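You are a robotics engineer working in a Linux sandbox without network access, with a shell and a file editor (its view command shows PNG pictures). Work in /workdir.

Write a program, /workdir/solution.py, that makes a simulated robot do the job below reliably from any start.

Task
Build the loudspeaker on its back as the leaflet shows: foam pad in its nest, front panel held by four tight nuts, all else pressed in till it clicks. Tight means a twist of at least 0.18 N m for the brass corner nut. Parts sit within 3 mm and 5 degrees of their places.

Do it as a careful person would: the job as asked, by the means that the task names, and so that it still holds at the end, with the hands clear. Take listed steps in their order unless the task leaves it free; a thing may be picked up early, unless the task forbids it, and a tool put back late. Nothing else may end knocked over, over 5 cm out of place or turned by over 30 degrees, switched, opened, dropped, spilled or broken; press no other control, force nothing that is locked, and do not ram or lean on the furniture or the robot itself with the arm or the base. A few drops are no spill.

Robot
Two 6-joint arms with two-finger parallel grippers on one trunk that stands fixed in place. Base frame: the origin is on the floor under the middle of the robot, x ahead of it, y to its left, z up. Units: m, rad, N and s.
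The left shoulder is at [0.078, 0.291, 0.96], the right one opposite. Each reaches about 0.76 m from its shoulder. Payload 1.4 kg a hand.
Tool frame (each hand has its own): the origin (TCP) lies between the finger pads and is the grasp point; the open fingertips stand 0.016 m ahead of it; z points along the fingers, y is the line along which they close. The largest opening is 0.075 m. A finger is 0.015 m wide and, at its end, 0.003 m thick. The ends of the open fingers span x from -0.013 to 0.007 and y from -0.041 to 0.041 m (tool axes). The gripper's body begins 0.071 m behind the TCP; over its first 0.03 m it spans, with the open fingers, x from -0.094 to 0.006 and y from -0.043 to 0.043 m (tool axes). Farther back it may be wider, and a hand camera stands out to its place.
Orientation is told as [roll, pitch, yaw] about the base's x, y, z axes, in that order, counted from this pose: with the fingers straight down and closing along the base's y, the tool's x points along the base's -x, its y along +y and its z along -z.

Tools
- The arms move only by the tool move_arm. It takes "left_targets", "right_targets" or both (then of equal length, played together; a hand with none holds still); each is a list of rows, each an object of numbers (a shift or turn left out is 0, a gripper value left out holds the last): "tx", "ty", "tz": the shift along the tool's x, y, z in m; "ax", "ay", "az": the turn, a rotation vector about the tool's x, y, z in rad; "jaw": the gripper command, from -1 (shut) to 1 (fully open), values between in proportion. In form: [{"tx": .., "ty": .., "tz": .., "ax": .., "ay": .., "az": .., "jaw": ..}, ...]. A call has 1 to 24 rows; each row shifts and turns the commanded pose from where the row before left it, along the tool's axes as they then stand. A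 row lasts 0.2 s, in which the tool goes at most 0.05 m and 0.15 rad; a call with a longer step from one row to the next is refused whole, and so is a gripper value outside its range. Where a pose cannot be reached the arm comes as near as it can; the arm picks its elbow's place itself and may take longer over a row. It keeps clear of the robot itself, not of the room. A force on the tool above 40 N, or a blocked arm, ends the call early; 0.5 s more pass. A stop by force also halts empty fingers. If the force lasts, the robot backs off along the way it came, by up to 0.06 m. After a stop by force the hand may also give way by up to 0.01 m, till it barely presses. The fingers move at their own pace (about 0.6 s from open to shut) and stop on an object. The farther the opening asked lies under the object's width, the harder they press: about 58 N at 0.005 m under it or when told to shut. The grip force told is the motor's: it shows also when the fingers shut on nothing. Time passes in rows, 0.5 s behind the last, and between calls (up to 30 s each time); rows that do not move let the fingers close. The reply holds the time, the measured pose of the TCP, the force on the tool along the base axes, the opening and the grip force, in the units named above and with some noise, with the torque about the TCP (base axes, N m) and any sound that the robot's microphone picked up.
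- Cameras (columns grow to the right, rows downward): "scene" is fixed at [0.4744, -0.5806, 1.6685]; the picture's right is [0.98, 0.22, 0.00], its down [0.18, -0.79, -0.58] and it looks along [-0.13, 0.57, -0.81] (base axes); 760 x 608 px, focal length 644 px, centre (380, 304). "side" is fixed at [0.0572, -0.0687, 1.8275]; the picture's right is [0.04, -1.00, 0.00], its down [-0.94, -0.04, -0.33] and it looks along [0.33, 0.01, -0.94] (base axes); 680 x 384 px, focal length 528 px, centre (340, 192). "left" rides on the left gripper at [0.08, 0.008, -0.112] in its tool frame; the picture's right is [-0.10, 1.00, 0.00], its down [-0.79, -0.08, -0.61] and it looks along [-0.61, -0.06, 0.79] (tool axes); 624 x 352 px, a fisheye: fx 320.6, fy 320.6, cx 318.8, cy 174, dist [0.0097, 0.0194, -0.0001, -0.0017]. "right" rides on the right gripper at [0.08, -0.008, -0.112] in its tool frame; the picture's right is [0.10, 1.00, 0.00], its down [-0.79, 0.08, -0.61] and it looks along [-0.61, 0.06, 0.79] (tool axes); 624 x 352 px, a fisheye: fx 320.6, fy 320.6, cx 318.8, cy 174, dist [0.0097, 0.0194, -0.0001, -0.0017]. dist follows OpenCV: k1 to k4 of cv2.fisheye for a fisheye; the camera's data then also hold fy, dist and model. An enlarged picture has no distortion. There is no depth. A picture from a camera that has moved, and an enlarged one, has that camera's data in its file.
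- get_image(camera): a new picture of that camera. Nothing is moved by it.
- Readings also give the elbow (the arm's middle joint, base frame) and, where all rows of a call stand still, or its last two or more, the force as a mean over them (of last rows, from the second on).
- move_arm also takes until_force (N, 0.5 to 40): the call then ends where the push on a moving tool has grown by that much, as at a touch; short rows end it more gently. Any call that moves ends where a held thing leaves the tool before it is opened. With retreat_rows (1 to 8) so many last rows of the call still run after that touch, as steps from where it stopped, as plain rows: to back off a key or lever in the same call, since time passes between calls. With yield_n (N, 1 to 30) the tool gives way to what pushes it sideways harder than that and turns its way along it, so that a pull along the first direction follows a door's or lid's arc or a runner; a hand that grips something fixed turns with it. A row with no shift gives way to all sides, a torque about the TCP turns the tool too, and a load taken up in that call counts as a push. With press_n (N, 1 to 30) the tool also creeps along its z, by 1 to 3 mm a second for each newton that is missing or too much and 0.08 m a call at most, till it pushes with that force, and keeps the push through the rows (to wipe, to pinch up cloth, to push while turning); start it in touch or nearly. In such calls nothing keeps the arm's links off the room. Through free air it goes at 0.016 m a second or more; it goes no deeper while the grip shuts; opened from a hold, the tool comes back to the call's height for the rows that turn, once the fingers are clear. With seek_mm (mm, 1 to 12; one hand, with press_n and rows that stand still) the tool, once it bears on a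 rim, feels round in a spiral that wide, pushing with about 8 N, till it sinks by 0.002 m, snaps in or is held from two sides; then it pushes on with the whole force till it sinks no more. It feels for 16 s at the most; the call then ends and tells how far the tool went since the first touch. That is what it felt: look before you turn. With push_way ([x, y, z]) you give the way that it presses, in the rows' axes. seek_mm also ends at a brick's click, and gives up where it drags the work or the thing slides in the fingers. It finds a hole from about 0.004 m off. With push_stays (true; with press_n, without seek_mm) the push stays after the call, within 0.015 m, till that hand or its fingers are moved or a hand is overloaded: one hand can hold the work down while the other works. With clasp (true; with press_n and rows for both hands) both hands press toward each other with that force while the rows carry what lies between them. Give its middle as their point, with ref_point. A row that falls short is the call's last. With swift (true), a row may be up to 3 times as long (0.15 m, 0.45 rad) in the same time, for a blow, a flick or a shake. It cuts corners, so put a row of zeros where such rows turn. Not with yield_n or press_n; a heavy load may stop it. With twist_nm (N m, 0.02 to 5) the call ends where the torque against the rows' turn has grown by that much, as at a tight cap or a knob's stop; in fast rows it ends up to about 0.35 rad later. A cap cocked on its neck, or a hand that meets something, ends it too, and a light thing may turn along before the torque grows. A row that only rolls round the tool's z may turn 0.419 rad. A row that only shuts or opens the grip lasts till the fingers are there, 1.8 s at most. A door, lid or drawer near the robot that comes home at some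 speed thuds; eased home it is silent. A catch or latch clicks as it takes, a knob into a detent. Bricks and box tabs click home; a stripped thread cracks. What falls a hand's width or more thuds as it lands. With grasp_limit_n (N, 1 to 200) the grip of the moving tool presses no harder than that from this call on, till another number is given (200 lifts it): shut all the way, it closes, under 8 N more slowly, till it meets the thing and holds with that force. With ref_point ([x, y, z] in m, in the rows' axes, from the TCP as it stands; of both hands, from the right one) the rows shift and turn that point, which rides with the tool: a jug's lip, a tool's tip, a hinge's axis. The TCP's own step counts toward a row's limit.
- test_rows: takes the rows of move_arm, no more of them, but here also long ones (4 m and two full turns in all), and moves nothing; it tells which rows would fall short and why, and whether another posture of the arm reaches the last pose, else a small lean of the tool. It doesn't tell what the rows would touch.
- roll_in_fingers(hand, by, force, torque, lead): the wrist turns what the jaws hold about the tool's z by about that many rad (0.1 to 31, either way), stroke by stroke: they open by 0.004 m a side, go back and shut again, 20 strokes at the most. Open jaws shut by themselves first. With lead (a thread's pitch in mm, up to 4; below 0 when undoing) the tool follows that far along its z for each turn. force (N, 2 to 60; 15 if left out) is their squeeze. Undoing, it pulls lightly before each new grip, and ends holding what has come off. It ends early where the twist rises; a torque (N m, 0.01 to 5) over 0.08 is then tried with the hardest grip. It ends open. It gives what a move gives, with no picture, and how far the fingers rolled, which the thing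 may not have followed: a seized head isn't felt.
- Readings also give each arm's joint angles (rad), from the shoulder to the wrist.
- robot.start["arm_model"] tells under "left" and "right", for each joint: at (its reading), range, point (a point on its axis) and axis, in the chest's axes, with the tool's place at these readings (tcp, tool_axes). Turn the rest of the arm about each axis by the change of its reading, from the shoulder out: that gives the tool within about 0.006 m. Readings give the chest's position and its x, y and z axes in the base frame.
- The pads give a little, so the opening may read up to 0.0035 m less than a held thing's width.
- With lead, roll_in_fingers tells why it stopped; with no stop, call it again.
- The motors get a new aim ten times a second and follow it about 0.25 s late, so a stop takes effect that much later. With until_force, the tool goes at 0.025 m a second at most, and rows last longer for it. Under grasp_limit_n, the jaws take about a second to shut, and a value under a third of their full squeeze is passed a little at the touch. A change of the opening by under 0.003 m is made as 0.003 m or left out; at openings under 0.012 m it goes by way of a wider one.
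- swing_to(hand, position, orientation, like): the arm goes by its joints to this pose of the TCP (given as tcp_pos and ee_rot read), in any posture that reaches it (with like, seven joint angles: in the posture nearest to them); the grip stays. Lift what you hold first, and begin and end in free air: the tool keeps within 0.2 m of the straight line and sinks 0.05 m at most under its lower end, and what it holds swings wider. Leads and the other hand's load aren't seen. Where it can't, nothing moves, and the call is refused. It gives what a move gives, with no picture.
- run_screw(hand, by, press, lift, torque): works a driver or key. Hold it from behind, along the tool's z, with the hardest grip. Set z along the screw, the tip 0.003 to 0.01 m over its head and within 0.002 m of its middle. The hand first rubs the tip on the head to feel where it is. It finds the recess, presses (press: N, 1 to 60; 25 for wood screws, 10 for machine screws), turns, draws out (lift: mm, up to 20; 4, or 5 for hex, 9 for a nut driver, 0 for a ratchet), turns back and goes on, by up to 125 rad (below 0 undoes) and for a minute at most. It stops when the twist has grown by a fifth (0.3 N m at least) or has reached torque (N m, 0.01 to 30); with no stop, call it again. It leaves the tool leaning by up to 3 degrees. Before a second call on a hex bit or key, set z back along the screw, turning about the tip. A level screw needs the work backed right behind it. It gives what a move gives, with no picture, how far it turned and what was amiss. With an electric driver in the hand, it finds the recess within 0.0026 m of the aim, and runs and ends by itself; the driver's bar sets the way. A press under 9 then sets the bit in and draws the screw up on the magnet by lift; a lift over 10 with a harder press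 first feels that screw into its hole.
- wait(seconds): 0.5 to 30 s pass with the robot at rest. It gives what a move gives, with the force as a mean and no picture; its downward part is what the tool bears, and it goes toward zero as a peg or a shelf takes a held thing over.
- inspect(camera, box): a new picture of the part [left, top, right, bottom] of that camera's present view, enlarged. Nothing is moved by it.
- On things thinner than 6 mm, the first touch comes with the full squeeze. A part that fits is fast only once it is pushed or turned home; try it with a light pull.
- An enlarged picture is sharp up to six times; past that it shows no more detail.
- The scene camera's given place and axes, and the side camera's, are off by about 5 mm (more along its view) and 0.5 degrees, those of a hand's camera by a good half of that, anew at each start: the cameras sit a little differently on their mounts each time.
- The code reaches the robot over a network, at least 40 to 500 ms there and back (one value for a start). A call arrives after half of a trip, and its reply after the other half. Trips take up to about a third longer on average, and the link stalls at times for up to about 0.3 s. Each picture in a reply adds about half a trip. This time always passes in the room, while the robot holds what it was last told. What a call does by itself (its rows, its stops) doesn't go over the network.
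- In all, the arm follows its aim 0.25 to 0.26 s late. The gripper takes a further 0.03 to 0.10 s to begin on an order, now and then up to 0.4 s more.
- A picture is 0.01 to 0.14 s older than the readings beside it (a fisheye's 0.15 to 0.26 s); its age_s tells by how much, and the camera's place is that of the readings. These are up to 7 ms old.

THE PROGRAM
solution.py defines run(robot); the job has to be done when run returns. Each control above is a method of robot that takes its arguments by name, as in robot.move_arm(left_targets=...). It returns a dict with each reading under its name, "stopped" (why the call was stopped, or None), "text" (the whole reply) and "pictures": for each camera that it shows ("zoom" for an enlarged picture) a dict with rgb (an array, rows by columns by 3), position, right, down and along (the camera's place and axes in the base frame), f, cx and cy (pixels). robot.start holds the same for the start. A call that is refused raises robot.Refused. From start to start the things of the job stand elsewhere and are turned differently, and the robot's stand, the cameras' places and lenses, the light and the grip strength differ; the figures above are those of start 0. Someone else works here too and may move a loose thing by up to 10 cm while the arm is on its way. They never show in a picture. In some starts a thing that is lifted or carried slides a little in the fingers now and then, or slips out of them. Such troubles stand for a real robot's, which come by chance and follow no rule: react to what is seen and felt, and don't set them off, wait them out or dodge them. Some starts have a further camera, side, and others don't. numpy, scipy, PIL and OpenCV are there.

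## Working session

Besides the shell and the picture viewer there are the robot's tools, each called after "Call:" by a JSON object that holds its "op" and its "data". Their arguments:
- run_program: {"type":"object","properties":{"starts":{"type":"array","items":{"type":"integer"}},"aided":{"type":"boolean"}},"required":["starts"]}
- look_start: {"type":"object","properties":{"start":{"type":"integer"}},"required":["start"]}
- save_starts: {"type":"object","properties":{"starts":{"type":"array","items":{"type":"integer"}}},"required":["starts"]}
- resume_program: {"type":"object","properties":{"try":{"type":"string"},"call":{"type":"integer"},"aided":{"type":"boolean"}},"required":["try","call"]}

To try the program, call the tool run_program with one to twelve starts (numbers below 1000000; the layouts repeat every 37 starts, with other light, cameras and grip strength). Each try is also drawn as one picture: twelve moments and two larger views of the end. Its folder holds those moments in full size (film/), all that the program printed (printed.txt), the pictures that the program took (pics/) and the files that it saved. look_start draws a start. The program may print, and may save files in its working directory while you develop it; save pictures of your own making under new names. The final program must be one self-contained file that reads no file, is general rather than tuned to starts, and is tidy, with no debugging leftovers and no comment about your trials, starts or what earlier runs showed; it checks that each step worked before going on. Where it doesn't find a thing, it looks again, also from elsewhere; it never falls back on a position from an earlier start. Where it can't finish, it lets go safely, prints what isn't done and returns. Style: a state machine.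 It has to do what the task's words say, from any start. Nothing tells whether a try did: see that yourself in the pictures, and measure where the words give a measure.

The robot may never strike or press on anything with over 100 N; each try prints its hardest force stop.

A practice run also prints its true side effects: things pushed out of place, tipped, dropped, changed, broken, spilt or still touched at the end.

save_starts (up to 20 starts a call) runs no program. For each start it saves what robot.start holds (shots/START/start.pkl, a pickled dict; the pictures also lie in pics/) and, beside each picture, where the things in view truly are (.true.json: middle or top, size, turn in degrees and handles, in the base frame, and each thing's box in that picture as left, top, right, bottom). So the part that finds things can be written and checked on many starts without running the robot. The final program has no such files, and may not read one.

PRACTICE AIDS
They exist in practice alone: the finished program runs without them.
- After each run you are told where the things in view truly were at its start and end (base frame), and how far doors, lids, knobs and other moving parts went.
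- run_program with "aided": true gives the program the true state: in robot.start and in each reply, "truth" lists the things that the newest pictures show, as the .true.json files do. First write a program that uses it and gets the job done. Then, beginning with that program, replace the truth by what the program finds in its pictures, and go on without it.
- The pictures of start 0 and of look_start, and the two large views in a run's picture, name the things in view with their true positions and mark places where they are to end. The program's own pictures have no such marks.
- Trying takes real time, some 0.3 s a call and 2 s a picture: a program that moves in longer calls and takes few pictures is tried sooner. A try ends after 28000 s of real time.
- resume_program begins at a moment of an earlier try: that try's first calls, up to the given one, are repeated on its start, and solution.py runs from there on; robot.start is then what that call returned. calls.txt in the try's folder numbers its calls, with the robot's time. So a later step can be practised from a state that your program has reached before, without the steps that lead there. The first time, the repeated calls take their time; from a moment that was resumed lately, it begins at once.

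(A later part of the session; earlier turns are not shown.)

```bash
cd /workdir; grep -v "   cal " runs/026_start2/log.txt | cut -c1-190 | head -170
```

```text
SURVEY crossover call 0 t 0 cpu 0
   board 0.79 (array([471.55,  48.37, 778.09]), np.float64(-0.27750892386718196))
   fingers left True [-1.5 -0.5 -0.2 -0.6 0.2 0.5]
   fingers right True [0.7 -1.1 2.2 1.7 1.5 -1.2]
   search woofer 25 0.73[80.7 -160.2 31.2]
   search ring 25 0.72[80.0 -299.3 3.5] 0.41[68.4 157.8 58.1]
   search foam 25 0.81[57.2 314.2 13.4] 0.47[68.0 346.5 19.2] 0.47[30.3 302.9 13.2] 0.43[77.1 305.7 13.2]
   search crossover 25 0.54[-147.9 331.3 13.9]
   search tweeter 25 0.75[-64.4 -154.8 12.5]
   search tube 25 0.66[-24.4 -366.5 13.1] 0.65[-78.3 -372.0 11.1] 0.50[-54.8 232.3 36.7] 0.45[-62.1 128.5 41.8]
   search capacitor 25 0.75[-26.6 372.3 7.9] 0.35[-16.0 405.6 1.3] 0.22[38.4 -31.0 27.0]
   search nut 25 0.72[-104.4 -188.4 2.4] 0.71[-104.8 -129.8 3.3] 0.64[-105.4 -247.1 5.4] 0.60[-104.2 -304.1 2.0] 0.44[-69.2 118.4 28.9] 0.42[232.1 292.6 -2.7]
CHOOSE crossover call 52 t 78 cpu 29
LOOK crossover call 52 t 78 cpu 29
   see crossover l -74/-10/-0 0.62 col 0.13 moved [-0.3 -0.3 0.1] 0.5deg tilt 0 true-est [-1.4 -0.7 0.5] yaw 123.0 tilt 0 rel.cab [-148.0 331.0 14.5] #1
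PLAN crossover call 54 t 109 cpu 29
   plan crossover left 2.4 final 83/-0/-0 -130/0/0 G [2.6 19.1 33.0] open [50.0 50.0]
PICK crossover call 54 t 109 cpu 29
   see crossover l 82/-0/0 0.75 col 0.13 moved [0.7 -0.2 0.1] 0.7deg tilt 0 true-est [-2.1 -0.6 0.5] yaw 123.0 tilt 0 rel.cab [-148.0 331.0 14.5] #2
   trim 83/0/0 [-1.5 1.0 -1.3] -> [-0.8 -0.8 -0.4] 1 calls
   jaw 0 -> 27.6
   see crossover l 83/0/0 0.71 col 0.13 moved [0.5 -0.3 0.1] 0.3deg tilt 0 true-est [-2.0 -0.4 0.4] yaw 123.0 tilt 0 rel.cab [-148.0 331.0 14.5] #3
INSERT crossover call 62 t 124 cpu 30
   held 0.73 [3.6 0.7 2.5 17.9 127.9 -70.7] w 27.6 true-est [-1.9 0.4 1.2] yaw -86.0 tilt 8 rel.cab [54.0 2.0 41.5] #4
   cabinet 0.66/257 [1.4 0.3 0.8] [1.4 8.4 -3.5] total [1.3 0.5 -3.5] #5
   held 0.67 [-0.1 -0.4 -0.5 2.5 -0.5 -3.5] w 27.6 true-est [-2.5 1.0 0.5] yaw -90.0 tilt 1 rel.cab [51.0 0.0 41.5] #6
   cabinet 0.65/262 [0.8 -0.4 0.6] [1.8 -0.7 3.8] total [2.2 -0.1 0.3] #7
   trim -134/7/1 [-1.3 -0.3 7.9] -> [-0.6 1.0 -3.0] 6 calls
   lower [-0.8 0.0 4.2]
   rub [-0.8 0.0 4.2] [2.0 -0.0] -> [1.0 0.6 3.9] Fz 4.9
   rub [1.0 0.6 3.9] [-2.5 -0.5] -> [-4.2 -1.5 0.3] Fz 0.7
   in [-4.2 -1.5 0.3]
   in [-0.8 0.7 0.9]
   push 4 [-1.9 -0.1 -1.0] [ 1.5 -0.6  7.7]
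   push 9 [-3.4 0.1 -2.6] [ 0.6 -0.1  9.4]
      ! 84 heard: snap
   push 15 [-4.2 0.5 -5.9] [ 3.8 -3.3 18. ]
   jaw 50 -> 49.7
CHECK crossover call 88 t 168 cpu 30
CHOOSE capacitor call 88 t 168 cpu 30
LOOK capacitor call 88 t 168 cpu 30
   silver 0.00
   see capacitor l -75/-10/-0 0.56 col 0.25 moved [0.6 0.3 0.2] 0.5deg tilt 90 true-est [-1.9 -0.8 0.4] yaw -18.0 tilt 91 rel.cab [-26.0 371.0 8.5] #8
   silver -0.74
   see capacitor l 75/26/0 0.75 col 0.65 moved [-0.3 -0.7 -0.1] 179.5deg tilt 90 true-est [-1.6 -0.1 0.5] yaw -18.0 tilt 91 rel.cab [-26.0 371.0 8.5] #9
PLAN capacitor call 96 t 185 cpu 31
   plan capacitor left 6.5 relay to [-98.2 324.7 33.7] 69/-31/-15 -30/60/0 G [-9.4 0.0 33.7] open [38.0 38.0]
PICK capacitor call 96 t 185 cpu 32
   silver 0.00
   see capacitor l 69/-30/-15 0.74 col 0.65 moved [0.5 0.3 0.0] 0.1deg tilt 90 true-est [-2.1 -0.4 0.5] yaw -18.0 tilt 91 rel.cab [-26.0 371.0 8.5] #10
   trim 70/-32/-16 [-0.7 2.6 0.5] -> [0.5 0.7 -0.7] 2 calls
   jaw 0 -> 15.0
   silver 0.00
   see capacitor l 70/-33/-16 0.85 col 0.65 moved [0.3 0.9 1.2] 0.3deg tilt 90 true-est [-2.5 -1.9 -0.9] yaw -17.0 tilt 91 rel.cab [-25.0 370.0 8.5] #11
SET_DOWN capacitor call 107 t 204 cpu 32
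   held 0.77 [-0.0 0.2 -0.2 -0.5 9.3 1.0] w 15.0 true-est [-0.2 0.2 2.0] yaw -174.0 tilt 1 rel.cab [-90.0 321.0 36.5] #12
   jaw 38 -> 37.8
LOOK capacitor call 116 t 220 cpu 32
   see capacitor l -75/-10/1 0.00 col 0.00 moved [0.0 0.0 0.0] 0.0deg tilt 0 true-est [-0.7 -1.4 0.8] yaw -174.0 tilt 0 rel.cab [-89.0 320.0 16.5] #13
   silver 0.88
   see capacitor l 15/8/-0 0.64 col 0.36 moved [3.1 -1.8 0.1] 9.1deg tilt 9 true-est [-3.8 0.4 0.7] yaw -174.0 tilt 0 rel.cab [-89.0 320.0 16.5] #14
PLAN capacitor call 122 t 232 cpu 33
   plan capacitor left 2.8 final 2/29/0 -75/20/0 G [-4.4 0.0 35.1] open [38.0 38.0]
PICK capacitor call 122 t 232 cpu 33
   silver 0.72
   see capacitor l 1/29/0 0.59 col 0.36 moved [-1.1 0.0 -0.4] 0.2deg tilt 9 true-est [-2.7 0.4 1.1] yaw -174.0 tilt 0 rel.cab [-89.0 320.0 16.5] #15
   trim 1/29/0 [-0.4 -0.0 0.0] -> [-0.4 -0.0 0.0] 0 calls
   jaw 0 -> 15.0
   silver 0.55
   see capacitor l 1/29/0 0.47 col 0.36 moved [-0.4 -0.1 -0.2] 0.2deg tilt 9 true-est [-2.4 -0.9 1.3] yaw -174.0 tilt 0 rel.cab [-89.0 319.0 16.5] #16
INSERT capacitor call 129 t 242 cpu 34
   held 0.79 [1.8 -0.2 -0.7 -2.7 90.6 1.0] w 15.0 true-est [-1.8 -0.6 0.5] yaw 109.0 tilt 9 rel.cab [50.0 -21.0 47.5] #17
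   cabinet 0.59/348 [-0.9 2.0 0.7] [-0.9 0.3 0.6] total [1.2 1.8 0.9] #18
   held 0.77 [-0.1 0.2 -0.2 -1.1 -0.5 0.5] w 15.0 true-est [-1.2 -0.0 0.5] yaw 109.0 tilt 4 rel.cab [50.0 -19.0 37.5] #19
   cabinet 0.61/165 [-0.4 0.1 0.9] [-0.2 -0.5 1.1] total [0.8 1.9 2.0] #20
   trim -75/25/0 [-2.3 -0.3 -2.4] -> [-0.1 0.1 -0.4] 3 calls
   lower [-0.3 -0.0 7.4]
   rub [-0.3 -0.0 7.4] [1.5 0.2] -> [7.2 1.8 7.7] Fz 1.2
   rub [7.2 1.8 7.7] [-8.7 -1.7] -> [-3.6 3.7 5.0] Fz 2.0
   rub [-3.6 3.7 5.0] [4.4 -5.4] -> [4.1 -2.8 6.9] Fz -0.3
   rub [4.1 -2.8 6.9] [-4.4 4.3] -> [-0.4 2.1 2.5] Fz 4.1
   in [-0.4 2.1 2.5]
   in [0.2 -0.6 0.9]
   push 4 [-0.0 -0.5 -0.8] [ 1.3 -0.3  5.2]
   push 9 [-0.9 -0.3 -2.9] [ 1.9 -1.2 11.4]
      ! 149 heard: snap
   push 15 [-3.1 0.3 -5.6] [ 1.5  0.2 16.8]
   jaw 38 -> 37.8
CHECK capacitor call 153 t 281 cpu 34
CHOOSE foam call 153 t 281 cpu 34
LOOK foam call 153 t 281 cpu 34
   see foam l -90/-10/1 0.00 col 0.02 moved [0.0 0.0 0.0] 0.0deg tilt 0 true-est [-1.8 0.0 0.1] yaw 113.0 tilt 0 rel.cab [57.0 313.0 13.5] #21
   see foam l -0/17/0 0.00 col 0.00 moved [0.0 0.0 0.0] 0.0deg tilt 0 true-est [-1.8 0.0 0.1] yaw 113.0 tilt 0 rel.cab [57.0 313.0 13.5] #22
SEARCH foam call 159 t 292 cpu 34
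   search foam 2 0.58[58.0 314.1 13.1] 0.37[36.4 305.2 13.1] 0.21[113.6 340.3 25.0]
CHOOSE foam call 164 t 304 cpu 36
LOOK foam call 164 t 304 cpu 36
   see foam l 105/-10/0 0.47 col 0.65 moved [13.4 5.4 -0.1] 0.2deg tilt 0 true-est [5.7 3.5 0.4] yaw 113.0 tilt 0 rel.cab [57.0 313.0 13.5] #23
PLAN foam call 166 t 307 cpu 36
   plan foam left 2.9 final 22/5/0 -0/5/0 G [-13.9 0.0 26.9] open [72.0 61.0]
PICK foam call 166 t 307 cpu 36
   see foam l 23/6/-0 0.71 col 0.65 moved [8.2 3.1 -0.7] 0.4deg tilt 0 true-est [-2.5 0.4 1.1] yaw 113.0 tilt 0 rel.cab [57.0 313.0 13.5] #24
PLAN foam call 170 t 315 cpu 37
   plan foam left 3.0 final 22/5/0 -0/5/0 G [-13.9 0.0 26.9] open [72.0 61.0]
PICK foam call 170 t 315 cpu 37
   see foam l 22/5/-0 0.73 col 0.65 moved [0.5 0.9 0.2] 0.1deg tilt 0 true-est [-3.0 -0.5 0.9] yaw 113.0 tilt 0 rel.cab [57.0 313.0 13.5] #25
   trim 23/6/0 [-0.1 0.8 0.0] -> [-0.1 0.8 0.0] 0 calls
   jaw 0 -> 42.3
   see foam l 22/5/0 0.54 col 0.65 moved [1.3 -4.9 1.0] 0.6deg tilt 1 true-est [-3.9 4.4 -0.1] yaw 113.0 tilt 0 rel.cab [57.0 314.0 13.5] #26
INSERT foam call 177 t 327 cpu 37
   held 0.68 [0.0 -0.4 -0.0 1.4 -1.7 6.3] w 40.3 true-est [-0.8 5.7 1.6] yaw 90.0 tilt 0 rel.cab [-47.0 5.0 43.5] #27
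   cabinet 0.60/233 [-0.7 -1.7 -0.1] [-3.0 2.5 4.1] total [0.1 0.4 6.2] #28
   held 0.65 [-0.1 -0.5 -0.3 7.3 -8.6 1.0] w 40.3 true-est [-0.0 6.2 0.5] yaw 90.0 tilt 0 rel.cab [-46.0 3.0 33.5] #29
   cabinet 0.58/207 [-0.2 -0.2 0.1] [-2.1 4.4 0.1] total [-0.1 0.2 6.3] #30
   trim 0/5/1 [-1.7 -2.0 0.3] -> [-0.2 -0.2 -0.1] 2 calls
   lower [-2.0 -0.7 1.7]
   in [-2.0 -0.7 1.7]
   in [-1.6 -0.2 0.1]
   push 3 [-2.3 -1.1 -0.7] [ 1.7 -0.1  4.7]
   jaw 61 -> 61.2
CHECK foam call 194 t 351 cpu 37
   cabinet 0.67/334 [-0.5 -0.3 0.7] [-1.0 5.7 -3.3] total [-0.6 -0.3 3.0] #31
   see foam l 45/-1/-0 0.39 col 0.65 moved [0.3 -0.7 5.0] 3.3deg tilt 3 true-est [-0.7 4.8 -5.7] yaw 90.0 tilt 0 rel.cab [-47.0 1.0 23.5] #32
PRESS foam call 199 t 358 cpu 37
   cabinet 0.71/269 [-0.1 -0.8 -0.4] [2.0 0.9 -0.6] total [-0.7 -1.1 2.4] #33
   trim 10/5/0 [-0.0 0.5 -0.1] -> [-0.0 0.5 -0.1] 0 calls
   push 3 [1.2 -0.9 24.1] [1.1 1.2 2. ]
   push 6 [0.6 0.9 18.1] [0.3 0.2 5.1]
CHECK foam call 209 t 375 cpu 37
   cabinet 0.71/333 [0.6 0.6 -0.1] [0.3 0.5 1.3] total [-0.1 -0.4 3.7] #34
   see foam l 60/-1/0 0.39 col 0.65 moved [0.4 -1.2 0.8] 5.0deg tilt 8 true-est [-1.1 6.0 -6.5] yaw 90.0 tilt 0 rel.cab [-47.0 1.0 23.5] #35
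PRESS foam call 214 t 381 cpu 38
   cabinet 0.73/273 [0.0 0.4 0.0] [3.6 4.1 0.3] total [-0.1 0.0 3.9] #36
   trim 10/5/0 [0.2 0.5 2.1] -> [-0.1 -1.0 2.3] 3 calls
   push 3 [0.3 -3.1 21.9] [ 1.6 -0.1  3.8]
   push 6 [0.1 -2.0 18.7] [-0.6  0.3  5.1]
CHECK foam call 227 t 404 cpu 38
   cabinet 0.70/325 [0.1 -0.1 -0.1] [0.3 0.2 0.3] total [0.0 -0.1 4.2] #37
   see foam l 60/-1/-0 0.41 col 0.65 moved [0.1 0.2 0.3] 0.8deg tilt 8 true-est [-1.2 5.8 -6.8] yaw 90.0 tilt 0 rel.cab [-47.0 1.0 23.5] #38
PRESS foam call 232 t 410 cpu 38
   cabinet 0.65/343 [-0.4 -0.3 -0.2] [5.6 0.6 -4.2] total [-0.4 -0.5 0.1] #39
   trim 20/5/0 [0.6 0.2 1.7] -> [-0.8 -0.0 -1.5] 2 calls
   push 3 [-0.1 -3.4 20.7] [0.  0.5 2.9]
   push 6 [-0.5 -3.0 18.4] [-0.1 -0.1  5.8]
CHECK foam call 244 t 431 cpu 38
   cabinet 0.71/359 [0.4 -0.3 0.2] [-1.9 0.8 4.4] total [0.1 -0.7 4.5] #40
   see foam l 60/-1/-0 0.42 col 0.65 moved [0.2 -0.3 -0.1] 0.4deg tilt 9 true-est [-1.4 6.1 -6.7] yaw 90.0 tilt 0 rel.cab [-47.0 1.0 23.5] #41
PLAN foam call 249 t 437 cpu 39
   plan failed no way to take the foam to its place
LOOK foam call 249 t 437 cpu 39
   see panel l 90/-10/0 0.89 col 0.19 moved [0.5 -1.3 0.1] 0.3deg tilt 0 true-est [-1.4 1.3 -0.1] yaw -90.0 tilt 0 rel.cab [0.0 177.0 18.5] #42
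PLAN foam call 253 t 444 cpu 39
   plan failed no way to take the panel to its place
CHOOSE foam call 253 t 444 cpu 39
LOOK foam call 253 t 444 cpu 39
   see foam l 60/-1/-0 0.00 col 0.04 moved [0.0 0.0 0.0] 0.0deg tilt 9 true-est [-1.4 6.1 -6.7] yaw 90.0 tilt 0 rel.cab [-47.0 1.0 23.5] #43
   see foam r 106/17/1 0.00 col 0.00 moved [0.0 0.0 0.0] 0.0deg tilt 9 true-est [-1.4 6.1 -6.7] yaw 90.0 tilt 0 rel.cab [-47.0 1.0 23.5] #44
SEARCH foam call 262 t 465 cpu 40
   search woofer 25 0.75[80.8 -160.6 31.9] 0.23[102.6 -188.5 40.9]
   search ring 25 0.75[79.9 -300.0 3.6]
   search foam 25 0.61[-46.9 1.8 23.0] 0.51[-27.8 2.4 23.3] 0.45[-59.8 -14.0 23.1] 0.40[-72.9 2.3 22.7]
   search tweeter 25 0.78[-64.2 -155.4 13.4] 0.35[80.9 114.4 47.5]
   search tube 25 0.66[-28.8 -364.5 11.6] 0.57[-78.5 -372.3 11.5] 0.44[-51.2 125.9 33.9] 0.42[-46.5 232.1 34.5]
   search nut 25 0.75[-104.4 -188.6 2.2] 0.74[-104.5 -130.1 3.2] 0.60[-104.3 -304.9 1.7] 0.58[-105.1 -246.9 5.6] 0.42[-84.5 -15.6 21.2]
CHOOSE foam call 312 t 541 cpu 56
LOOK foam call 312 t 541 cpu 56
   see foam l 60/-1/0 0.63 col 0.18 moved [-16.6 0.9 -5.3] 2.2deg tilt 3 true-est [-2.7 -1.4 5.5] yaw 90.0 tilt 0 rel.cab [-47.0 1.0 23.5] #45
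PLAN foam call 315 t 564 cpu 56
   plan foam left 4.5 final 0/4/2 -0/5/0 G [-17.0 0.0 28.6] open [61.0 61.0]
PICK foam call 315 t 564 cpu 56
```

```bash
cd /workdir && ls && wc -l src/*
```

```text
build.py
dev
pics
runs
shots
solution.py
src
start0
tools_sum.py
view
   133 src/10_math.py
   305 src/20_vision.py
   138 src/30_models.py
   407 src/40_arm.py
   215 src/50_scene.py
   199 src/55_find.py
   222 src/60_plan.py
   193 src/65_bench.py
   384 src/70_builder.py
     4 src/90_main.py
  2200 total
```

```bash
cd /workdir && cat src/70_builder.py
```

```text
# ---------------------------------------------------------------- the state machine

State = Enum("State", "SURVEY CHOOSE SEARCH LOOK PLAN PICK SET_DOWN INSERT CHECK PRESS SCREW TIGHTEN RECOVER FINISH DONE")
MAX_TROUBLES, MAX_STATES = 14, 120
PRESS_FORCES = (4, 9, 15, 21, 27, 32)
RUNNING_GRIP, SEATING_TWIST, TIGHT_TWIST = 14, 0.15, 0.33
FREE_THREAD = 0.006


class Step:
    """A step of the leaflet, and how it has gone so far."""

    def __init__(self, name, seat):
        self.name, self.seat = name, shift(np.array(seat) * MM)
        self.troubles = self.states = self.searches = self.presses = self.deliveries = self.false_stops = 0
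        self.clicks, self.last_seen, self.stroke, self.unconfirmed = None, None, None, False


class Builder:
    """Each state is a method that does one thing, checks it and returns the next state."""

    def __init__(self, robot):
        self.bench, self.steps = Bench(robot), [Step(*step) for step in LEAFLET]
        self.thing = self.move = self.trouble = None
        self.final = self.aside = self.surveyed = False

    @property
    def scene(self):
        return self.bench.scene

    @property
    def step(self):
        return self.steps[0]

    @property
    def seat(self):
        return self.scene.cabinet.T @ self.step.seat

    @property
    def clicked(self):
        return self.thing.kind.clicks and self.step.clicks is not None and self.bench.link.clicks > self.step.clicks

    def run(self, state=State.SURVEY):
        while state is not State.DONE:
            try:
                state = self.enter(state)
            except Exception as trouble:
                self.trouble, state = trouble, State.RECOVER
                self.step.troubles += 1

    def enter(self, state):
        if self.steps:
            self.step.states += 1
            if self.step.states > MAX_STATES or self.step.troubles > MAX_TROUBLES:
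                state = State.FINISH
        return getattr(self, state.name.lower())()

    def survey(self):
        """Finds the board, learns where the hands truly are, and finds the parts."""
        self.bench.find_board()
        views = self.bench.calibrate()
        self.bench.take_stock(views + self.bench.tiles(), [step.name for step in self.steps])
        self.surveyed = True
        return State.CHOOSE

    def choose(self):
        """Takes up the leaflet's next step with the handiest part for it."""
        if not self.steps:
            return State.FINISH
        things = self.scene.loose(self.step.name)
        if not things:
            return State.SEARCH
        self.thing = min(things, key=lambda thing: thing.failures + np.linalg.norm(thing.middle - self.seat[:3, 3]))
        self.aside = False
        return State.LOOK

    def search(self):
        """Looks for a missing part: round the place where it was last seen, and next time all over the table."""
        bench, step = self.bench, self.step
        step.searches += 1
        if step.last_seen is not None and step.searches % 2:
            views = bench.views_round(step.last_seen)
        else:
            views = [view for arm in bench.arms for view in bench.outlooks(arm)] + bench.tiles()
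            self.scene.things = [thing for thing in self.scene.things if thing.seated or thing is self.scene.panel]
            step.troubles += 2
            if step.searches > 3:
                bench.mirages.clear()
        bench.take_stock(views, [step.name for step in self.steps])
        return State.CHOOSE

    def look(self):
        """Finds how the part lies; of the capacitor also which end is the silver one."""
        bench, thing = self.bench, self.thing
        if not (bench.examine(thing) or bench.examine(thing, unit(Z + np.cross(Z, bench.arm.T[:3, 0])))):
            self.scene.things.remove(thing)
            bench.mirages.append((thing.kind, thing.middle))
            self.step.last_seen = thing.middle
            return State.SEARCH
        if thing.kind.name == "capacitor":
            near = thing.T[:3, 2] * np.sign(thing.T[:3, 2] @ (bench.arm.chain.base - thing.middle))
            for end in (near, -near):
                if thing.up < 0.5:
                    bench.examine(thing, unit(end + 0.5 * Z))
        return State.PLAN

    def plan(self):
        """Plans the part's next move. If there is none, another part is tried, or a neighbour is put aside."""
        thing = self.thing
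        self.step.deliveries = self.step.presses = 0
        try:
            self.move, self.final = plan_move(self.scene, self.bench.arms, thing, None if self.aside else self.seat)
        except NoWay as trouble:
            thing.failures += 1
            self.trouble, self.step.troubles = trouble, self.step.troubles + 1
            near = [other for other in self.scene.things if not other.seated and other.failures < thing.failures
                    and np.linalg.norm(other.middle - thing.middle) < other.kind.reach + 0.07]
            if self.aside or not near or any(other.failures < thing.failures for other in self.scene.loose(self.step.name)):
                return State.CHOOSE
            self.thing, self.aside = min(near, key=lambda other: np.linalg.norm(other.middle - thing.middle)), True
            return State.LOOK
        return State.PICK

    def pick(self):
        """Looks once more from just above the part, grips it and lifts it."""
        bench, thing, move, planned = self.bench, self.thing, self.move, self.thing.T
        arm, kind = move.arm, thing.kind
        bench.travel(arm, shift(0, 0, PICK_LIFT) @ move.pick.T, move.pick.opening)
        self.step.unconfirmed = not bench.sight_resting(arm, thing) and not self.step.unconfirmed
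        T = bench.goal = thing.T @ inv(planned) @ move.pick.T
        change = gap(move.pick.T, T)
        if self.step.unconfirmed:
            return State.LOOK
        if np.linalg.norm(change[:3]) > 0.005 or np.linalg.norm(change[3:]) > 10 * DEG:
            return State.PLAN
        arm.glide(shift(0, 0, 0.012) @ T)
        arm.glide(T, pace=0.3)
        arm.trim(np.zeros(3), T[:3, 3], 0.0012, tries=3)
        arm.set_opening(0, grasp_limit_n=kind.grip)
        if not 0.55 * move.width < arm.opening < move.width + 0.007:
            raise Trouble(f"the fingers missed the {kind.name}")
        thing.T = pinched(thing, move.G, arm.T)
        bench.sight_resting(arm, thing, tilt=0.02)
        arm.held, arm.H, arm.calibration.load = thing, inv(arm.T) @ thing.T, kind.weight
        arm.rise(PICK_LIFT)
        self.check_hold()
        return State.INSERT if self.final else State.SET_DOWN

    def check_hold(self):
        if self.move.arm.opening < 0.5 * self.move.width:
            raise Trouble(f"the {self.thing.kind.name} has slipped out of the fingers")

    def hand_for(self, T):
        """The hand's pose, as near as may be to the planned one, that puts the held part at T."""
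        kind, H, planned = self.thing.kind, self.move.arm.H, self.move.place.T
        if kind.turns:
            return min(T @ kind.spins() @ inv(H), key=lambda hand: np.linalg.norm(gap(hand, planned)[3:]))
        R = swing((planned @ H)[:3, 2], T[:3, 2]) @ planned[:3, :3]
        return pose(R, moved(T, kind.middle) - R @ moved(H, kind.middle))

    def let_go(self):
        arm = self.move.arm
        arm.calibration.load = 0.0
        arm.relax()
        self.thing.T, arm.held = arm.T @ arm.H, None
        arm.set_opening(self.move.place.opening, grasp_limit_n=200)
        arm.rise(0.03)

    def set_down(self):
        """Puts the part down, to take it anew or to have it out of the way."""
        arm, place = self.move.arm, self.move.place.T @ inv(self.move.G)
        self.bench.travel(arm, shift(0, 0, 0.02) @ self.hand_for(place))
        self.check_hold()
        self.bench.sight_held(arm)
        arm.glide(shift(0, 0, 0.005) @ self.hand_for(place))
        arm.glide(shift(0, 0, -0.002) @ self.hand_for(place), pace=0.15, free=False)
        self.let_go()
        return State.CHOOSE if self.aside else State.LOOK

    def insert(self):
        """Lines the held part up with its seat by sight, works it in and presses it home."""
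        bench, step, kind, arm = self.bench, self.step, self.thing.kind, self.move.arm
        step.deliveries += 1
        step.clicks = bench.link.clicks
        bench.travel(arm, self.hand_for(shift(0, 0, kind.entry + HOVER) @ self.seat))
        self.check_hold()
        seat = self.sight_seat(arm)
        arm.glide(self.hand_for(shift(0, 0, kind.entry + 0.004) @ seat), pace=0.3)
        seat, tip = self.sight_seat(arm), arm.H[:3, 3]
        arc = arm.rates(tip)[:3, LIFT]
        arm.trim(tip, seat[:3, 3] + kind.entry * Z + 0.0025 * arc / arc[2], 0.0005,
                 self.hand_for(seat)[:3, :3] if kind.turns else None)
        arm.lower(tip, min(0.007, kind.entry + 0.003))
        self.work_in(seat, max(kind.entry - 0.0035, 0.002))
        if kind.name != "nut":
            arm.glide(self.hand_for(shift(0, 0, kind.short) @ seat), pace=0.15, free=False)
            self.work_in(seat, kind.short + 0.0025)
            if not kind.short:
                self.bear_on(arm, tip, PRESS_FORCES if kind.clicks else (3,))
        self.let_go()
        return State.SCREW if kind.name == "nut" else State.CHECK

    def sight_seat(self, arm):
        if arm.held:
            self.bench.sight_held(arm)
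        return self.bench.sight_cabinet(arm, self.seat[:3, 3]) @ self.step.seat

    def work_in(self, seat, height):
        """Rubs the held part to and fro over its seat, in a widening spiral, till it has sunk to that height."""
        arm, kind = self.move.arm, self.thing.kind
        for count in range(24):
            miss = seat[:3, 3] - moved(arm.T, arm.H[:3, 3])
            if -miss[2] < height or self.clicked:
                return
            move = (miss + turn(Z * 2.4 * count) @ X * 0.0005 * np.sqrt(count)) * [1, 1, 0]
            angle = gap(arm.T, self.hand_for(seat))[5] + 0.0004 / kind.reach * (count % 3 - 1) if kind.turns else None
            arm.rub(arm.H[:3, 3], move + 0.0012 * unit(move), angle, 2 + count % 4 // 3 * 2)
        raise Trouble(f"the {kind.name} does not go in")

    def bear_on(self, arm, point, forces):
        """Pushes down harder and harder, till the part clicks or the hand slides off."""
        start = moved(arm.T, point)
        for force in forces:
            if self.clicked or np.linalg.norm(moved(arm.T, point) - start) > 0.007 + self.thing.kind.short + 0.0007 * force:
                break
            arm.push(point, force)
        arm.relax()

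    def check(self):
        """A click tells that the part is home; without one, it is looked at."""
        thing, kind = self.thing, self.thing.kind
        if self.clicked:
            return self.done()
        arm = self.bench.face(thing)
        seat = self.sight_seat(arm)
        if not self.bench.sight_resting(arm, thing, lift=0.003, tilt=0.03):
            return State.LOOK
        aside, above = np.linalg.norm((thing.middle - moved(seat, kind.middle))[:2]), thing.T[2, 3] - seat[2, 3]
        turned = min(np.linalg.norm(gap(T, thing.T)[3:]) for T in seat @ kind.spins()) if kind.turns else tilt_of(thing.T)
        if not kind.clicks and aside < 0.002 and above < 0.0015 and turned < 3 * DEG:
            return self.done()
        pressable = aside < 0.004 and above < kind.entry + 0.002 and turned < 15 * DEG
        return State.PRESS if pressable and self.step.presses < 3 else State.PLAN

    def press(self):
        """Presses the part home with the fingertips."""
        thing, kind = self.thing, self.thing.kind
        self.step.presses += 1
        arm, T = plan_press(self.scene, self.bench.arms, thing)
        self.bench.travel(arm, shift(0, 0, 0.015) @ T, kind.press.opening)
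        before = self.seat
        T = self.sight_seat(arm) @ inv(before) @ T
        arm.glide(shift(0, 0, 0.003) @ T, pace=0.3)
        arm.trim(FINGERTIP, moved(T, FINGERTIP) + 0.002 * Z, 0.0008, tries=3)
        sunk = shift(0, 0, min(self.seat[2, 3] - thing.T[2, 3], 0))
        arm.glide(sunk @ T, pace=0.15, free=False)
        self.bear_on(arm, FINGERTIP, PRESS_FORCES if kind.clicks else (3, 6))
        arm.rise(0.03)
        return State.CHECK

    def done(self):
        self.thing.T, self.thing.seated = self.seat, True
        self.steps.pop(0)
        return State.CHOOSE

    def sight_nut(self):
        """The pose of the nut's seat as the turning arm sees it, and how high the nut still stands above it."""
        nut, step = self.thing, self.step
        if step.stroke is None:
            nut.T = shift(0, 0, FREE_THREAD) @ self.seat
            step.stroke = plan_stroke(self.scene, self.bench.arms, nut, self.seat)
        stroke, arm = step.stroke, step.stroke.arm
        if arm is not self.bench.arm or np.linalg.norm(arm.T[:3, 3] - nut.middle) > 0.02:
            self.bench.travel(arm, on_nut(stroke, nut.T[:3, 3] + 0.012 * Z, stroke.middle), NUT_OPENING)
        seat = self.sight_seat(arm)
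        T = shift(0, 0, nut.T[2, 3] - self.seat[2, 3]) @ seat
        found = refine([arm.look("close", at=nut.middle)], nut.kind, T, self.scene.parts(nut), 0.0003, 0.003)
        if found.score < SEEN:
            step.stroke = None
            raise Lost("the nut is not on its stud")
        height = found.T[2, 3] - seat[2, 3]
        nut.T = shift(0, 0, height) @ self.seat
        return seat, height

    def screw(self):
        """Runs the nut down with a few strokes of a light grip, till it bears on the panel."""
        seat, height = self.sight_nut()
        stroke, arm = self.step.stroke, self.step.stroke.arm
        if height > FREE_THREAD + 0.003:
            self.step.stroke = None
            return State.PLAN
        span = stroke.first - stroke.last
        for _ in range(int(np.clip(2.5 * 2 * np.pi / span, 3, 6))):
            base = seat[:3, 3] + max(height, 0) * Z
            back = nut_arc(stroke, base, heading_of(arm.T, stroke.middle), stroke.first, hop=0.004)
            arm.play([arm.q + arm.lead(STILL)] + arm.sweep(back), rest=3, pace=2.5, opening=NUT_OPENING, then=0.015,
                     swift=True, grasp_limit_n=RUNNING_GRIP)
            try:
                arm.play(arm.sweep(nut_arc(stroke, base, stroke.first, stroke.last), push=2 if height > 0.004 else 0.5),
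                         pace=2.5, swift=True, twist_nm=SEATING_TWIST + 0.04 * self.step.false_stops)
            except OutOfReach:
                raise
            except Stopped:
                self.off_nut(arm)
                return State.TIGHTEN
            height -= span / (2 * np.pi) * MM
        self.thing.T = shift(0, 0, max(height, 0)) @ self.seat
        arm.play([arm.q + arm.lead(STILL)], rest=1, opening=NUT_OPENING)
        return State.SCREW

    def off_nut(self, arm):
        arm.play([arm.q + arm.lead(STILL)], rest=1, opening=NUT_OPENING)
        arm.rise(0.022)

    def tighten(self):
        """Turns the nut slowly with the full grip. It is tight once it has twice stood the twist."""
        seat, height = self.sight_nut()
        stroke, arm = self.step.stroke, self.step.stroke.arm
        if height > 0.0015:
            self.step.false_stops += 1
            return State.SCREW
        half = min(22 * DEG, (stroke.first - stroke.last) / 2)
        poses = on_nut(stroke, seat[:3, 3], stroke.middle + np.linspace(half, -half, 22))
        for _ in range(2):
            arm.glide(shift(0, 0, 0.008) @ poses[0])
            arm.glide(poses[0], pace=0.3)
            arm.trim(np.zeros(3), poses[0][:3, 3], 0.0012, tries=3)
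            arm.set_opening(0, grasp_limit_n=200)
            if not 0.017 < arm.opening < 0.026:
                raise Trouble("the fingers missed the nut")
            grip, tight = inv(poses[0]) @ arm.T, False
            try:
                arm.follow([arm.joints(T @ grip) for T in poses[1:]], rest=0, twist_nm=TIGHT_TWIST)
            except Stopped as stop:
                tight = "torque" in str(stop)
            self.off_nut(arm)
            if not tight:
                return State.SCREW
        return self.done()

    def recover(self):
        """Backs the hand off after a trouble, and finds the state to go on from."""
        bench, arm, trouble = self.bench, self.bench.arm, self.trouble
        print(f"{self.step.name}: {trouble}")
        arm.read(bench.link("wait", seconds=1))
        if isinstance(trouble, OutOfReach):
            arm.barred.append(bench.goal)
            self.step.stroke = None
        if arm.held and arm.opening < 0.5 * self.move.width:
            arm.held.T = self.scene.dropped(arm.held.kind, arm.T @ arm.H)
            arm.held, arm.calibration.load = None, 0.0
        arm.relax()
        if not arm.held:
            arm.set_opening(arm.opening + 0.012, grasp_limit_n=200)
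        arm.rise(0.03)
        if not self.surveyed:
            self.step.troubles += 3
            return State.SURVEY
        if arm.held:
            if not self.final or self.step.deliveries > 2 or isinstance(trouble, OutOfReach):
                self.move, self.final = self.move._replace(place=self.move.pick), False
            return State.INSERT if self.final else State.SET_DOWN
        if self.thing not in self.scene.things or self.thing.seated:
            return State.CHOOSE
        if np.linalg.norm((self.thing.T - self.seat)[:2, 3]) < 0.005 and not self.aside and not isinstance(trouble, Lost):
            return State.SCREW if self.step.name == "nut" else State.CHECK
        return State.LOOK

    def finish(self):
        """Lets go of what is still held, takes the hands clear and tells what is not done."""
        for arm in self.bench.arms:
            with suppress(Exception):
                if arm.held:
                    self.move = self.move._replace(place=self.move.pick)
                    self.set_down()
            with suppress(Exception):
                self.bench.park(arm)
        if self.steps:
            print(f"Not done: {', '.join(step.name for step in self.steps)} ({self.trouble})")
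        else:
            print("The loudspeaker is built.")
        return State.DONE
```

```bash
cd /workdir && cat src/65_bench.py
```

```text
# ---------------------------------------------------------------- getting about and looking

PARKED = np.array([0.22, 0.52, 1.03])
# Where the left hand looks over the board from: mm from the board's middle, then heading, lean and bank in degrees.
OUTLOOKS = [(-60, 60, 200, -20, 5, 0), (0, 20, 150, 0, 25, 0), (-20, -40, 160, 10, 20, 10), (-130, 90, 140, 0, 10, 0),
            (10, 120, 150, -50, 30, 10), (-70, 170, 170, -60, 0, 0), (-70, 200, 160, -120, -12, 0),
            (-20, 270, 150, -75, 15, -15), (-110, 290, 190, 10, -10, 0), (-60, 400, 170, 20, -10, 0)]
SEARCH_ORDER = ("panel", "woofer", "ring", "foam", "crossover", "tweeter", "tube", "capacitor", "nut")
SEEN = 0.3


class Bench:
    """Both arms, and what they know of the table."""

    def __init__(self, robot):
        self.link, self.kinds = Link(robot), make_kinds()
        self.arms = [Arm(self.link, side) for side in ("left", "right")]
        self.fixed = {name: self.fixed_view(picture) for name, picture in robot.start["pictures"].items()
                      if name not in ("left", "right")}
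        self.scene, self.arm, self.goal, self.mirages = None, self.arms[0], np.eye(4), []

    def go(self, arm, T, opening=None):
        """Takes a hand, with what it holds, to a pose by a free way."""
        self.arm, self.goal, goal = arm, T, arm.joints(T)
        points = hand_points(max(arm.opening, opening or 0))
        if arm.held:
            points = np.vstack([points, moved(arm.H, arm.held.kind.skin)])
        up, across, down = route(arm, self.scene.relief(arm.held), goal, points) if self.scene else ([], [goal], [])
        if up:
            arm.follow(up, rest=0)
        arm.follow(across, rest=0 if down else 2, opening=opening)
        if arm.adrift:
            arm.anchor()
        if down:
            arm.follow(down)

    def park(self, *arms):
        for arm in arms:
            place = PARKED * [1, arm.sign, 1]
            T = pose(leaning(np.arctan2(*(place - arm.chain.base)[1::-1]), 5 * DEG), place)
            if np.abs(arm.joints(T) - arm.q).max() > 0.15:
                self.go(arm, T)

    def travel(self, arm, T, opening=None):
        self.park(*(other for other in self.arms if other is not arm))
        self.go(arm, T, opening)

    def fixed_view(self, picture):
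        view = View(picture)
        view.cover([hull for arm in self.arms for hull in arm.hulls()] + [hull for hull, _ in trunk_shape().hulls()])
        return view

    def find_board(self):
        """Finds the board with the fixed cameras or, failing that, with those of the hands."""
        self.scene = None
        self.park(*self.arms)
        views = [self.fixed_view(self.link("get_image", camera=name)["pictures"][name]) for name in self.fixed]
        score, board = find_board(views + list(self.fixed.values()), self.kinds, 0.007)
        for arm in self.arms:
            if score < 0.6:
                self.travel(arm, pose(leaning(-0.3 * arm.sign, 0), (0.38, 0.1 * arm.sign, 1.04)))
                score, board = max((score, board), find_board([arm.look("wide")], self.kinds, 0.05), key=lambda x: x[0])
        if score < 0.4:
            raise Trouble("the work board is not to be seen")
        self.scene = Scene(self.kinds, board)

    def outlooks(self, arm):
        """Takes a hand over its half of the board, and yields a picture from each place."""
        relief = self.scene.relief()
        changes = grid((0, -30, 30, -60, 60), (0, 10, -10, 20), (0, 30))
        for x, y, z, heading, lean, bank in OUTLOOKS:
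            places = (np.array([x, y * arm.sign, z]) + changes * [1, 0, 1]) * MM
            poses = self.scene.board @ pose(leaning(heading * arm.sign * DEG, (lean + changes[:, 1]) * DEG,
                                                    bank * arm.sign * DEG), places)
            cost = awkwardness(arm, relief, poses, MAX_OPENING, 0.02) + np.abs(changes) @ (0.03, 0.1, 0.03)
            if np.isfinite(cost.min()):
                try:
                    self.travel(arm, poses[cost.argmin()], MAX_OPENING)
                except OutOfReach:
                    arm.barred.append(self.goal)
                else:
                    yield arm.look("wide")

    def calibrate(self):
        """Learns where each hand truly is by the board and the cabinet, and returns the pictures taken for it."""
        views, landmarks = [], self.scene.parts()
        for arm in self.arms:
            arm.calibration, arm.grip_frame, arm.finger_doubt = Calibration(arm.chain), np.eye(4), 6.0
            taken = [(view, arm.learn_from(view, landmarks)) for view in self.outlooks(arm)]
            if sum(good for _, good in taken) < 4:
                raise Trouble(f"the {arm.side} camera does not make out the cabinet")
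            arm.find_fingers([view for view, _ in taken[:5]])
            views += [view for view, _ in taken]
        self.scene.trunk = trunk_shape(), shift(np.mean([arm.calibration.ends()[0][:3, 3] for arm in self.arms], 0))
        return views

    def tiles(self):
        """Enlarged pictures of the table from those fixed cameras that show the cabinet."""
        self.park(*self.arms)
        views, board = [], self.scene.board
        for name, whole in self.fixed.items():
            tiles = []
            for y in (-0.28, 0, 0.28):
                pixels = whole.project(moved(board, [0, y, 0]) + 0.21 * around(16))
                box = np.clip([pixels.min(0), pixels.max(0)], 0, whole.free.shape[::-1]).round().astype(int)
                if np.diff(box, axis=0).min() > 40:
                    tiles.append(self.fixed_view(self.link("inspect", camera=name, box=box.ravel().tolist())["pictures"]["zoom"]))
            found = fit(tiles, self.scene.parts(), board[:3, 3], spreads(np.eye(3) * 0.01, np.eye(3) * 0.01))
            for tile in tiles if found.score > 0.5 else ():
                tile.T, tile.blurred = inv(found.move) @ tile.T, {}
                views.append(tile)
        return views

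    def views_round(self, point):
        """Pictures of the surroundings of a point from above, one from each side."""
        views = []
        for side in (Y, -Y):
            arm, T = viewpoint(self.scene, self.arms, point, 2.0, unit(Z + 0.4 * side))
            self.travel(arm, T, MAX_OPENING)
            views.append(arm.look("wide", at=point))
        return views

    def take_stock(self, views, wanted):
        """Adds to the scene those of the wanted parts that it lacks and the views show."""
        for name in SEARCH_ORDER:
            kind, missing = self.kinds[name], wanted.count(name) - len(self.scene.loose(name))
            if missing > 0:
                found = [T for T, _ in search(views, self.scene, kind, missing, self.scene.things)
                         if not any(other is kind and np.linalg.norm(moved(T, kind.middle) - place) < 0.01
                                    for other, place in self.mirages)]
                for T in found[:missing]:
                    self.scene.add(kind, T)

    def face(self, thing, facing=None):
        """Brings a camera close to a part, and returns that arm."""
        arm, T = viewpoint(self.scene, self.arms, thing.middle, np.clip(thing.kind.size / 0.045, 1, 1.5), facing)
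        self.travel(arm, T, MAX_OPENING)
        return arm

    def examine(self, thing, facing=None):
        """Finds the pose of a loose part from close by; tells whether the part is there."""
        scene, kind = self.scene, thing.kind
        view, others = self.face(thing, facing).look(kind.zoom, at=thing.middle), scene.parts(thing)
        found = refine([view], kind, thing.T, others, 0.003)
        if found.score < 0.6 or thing is not scene.panel:
            anew = locate([view], scene, kind, scene.under(thing.middle, kind), 0.014, others)
            found = anew if anew.score > found.score - 0.03 else found
        colour = likeness([view], kind, scene.under(moved(found.T, kind.middle), kind)[None], [])[0]
        return self.note(thing, found._replace(score=found.score * (colour > 0.05)), view)

    def note(self, thing, found, view):
        if found.score > SEEN:
            thing.update(found.T)
            if thing.kind.name == "capacitor":
                thing.up += silver_end(view, thing, self.scene.parts(thing))
            if thing.up < 0:
                thing.flip()
        return found.score > SEEN

    def sight_resting(self, arm, thing, lift=0.0005, tilt=0.008):
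        """Corrects the pose of a part from where the hand is; tells whether the part is there."""
        view = arm.look(thing.kind.zoom, at=thing.middle)
        found = track(view, thing, self.scene.parts(thing), thing.middle, np.diag([0.001, 0.001, lift]),
                      np.diag([tilt, tilt, min(0.0012 / thing.kind.reach, 0.05)]))
        return self.note(thing, found, view)

    def sight_held(self, arm):
        """Corrects the pose of the part in the fingers, where it may have slid."""
        thing, T = arm.held, arm.T
        thing.T = T @ arm.H
        shifts = np.array([0.0003 * unit(np.cross(Z, T[:3, 1])), 0.0005 * T[:3, 1], 0.001 * Z])
        found = track(arm.look(thing.kind.zoom, at=thing.middle), thing, self.scene.parts(thing), T[:3, 3], shifts,
                      (T[:3, :3] * [0.01, 0.03, 0.01]).T)
        if found.score > 0.2:
            thing.update(found.T)
            arm.H = inv(T) @ thing.T

    def sight_cabinet(self, arm, point):
        """Finds the cabinet anew round a point of it, and returns its pose as this arm sees it."""
        scene, view = self.scene, arm.look("normal", at=point)
        parts, others = [thing.part for thing in scene.assembly], scene.parts(*scene.assembly)
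        found = fit([view], parts, point, spreads(np.diag([0.002, 0.002, 0.001]), np.diag([0.004, 0.004, 0.01])), others)
        if found.score < 0.55:
            wider = fit_hard([view], parts, point, spreads(np.diag([0.01, 0.01, 0.002]), np.diag([0.005, 0.005, 0.05])),
                             others, 0.55, 9)
            found = wider if wider.score > found.score + 0.05 else found
        if found.score < 0.35:
            raise Trouble("the cabinet is not where it was")
        T = found.move @ scene.cabinet.T
        scene.move_assembly(T)
        return T
```

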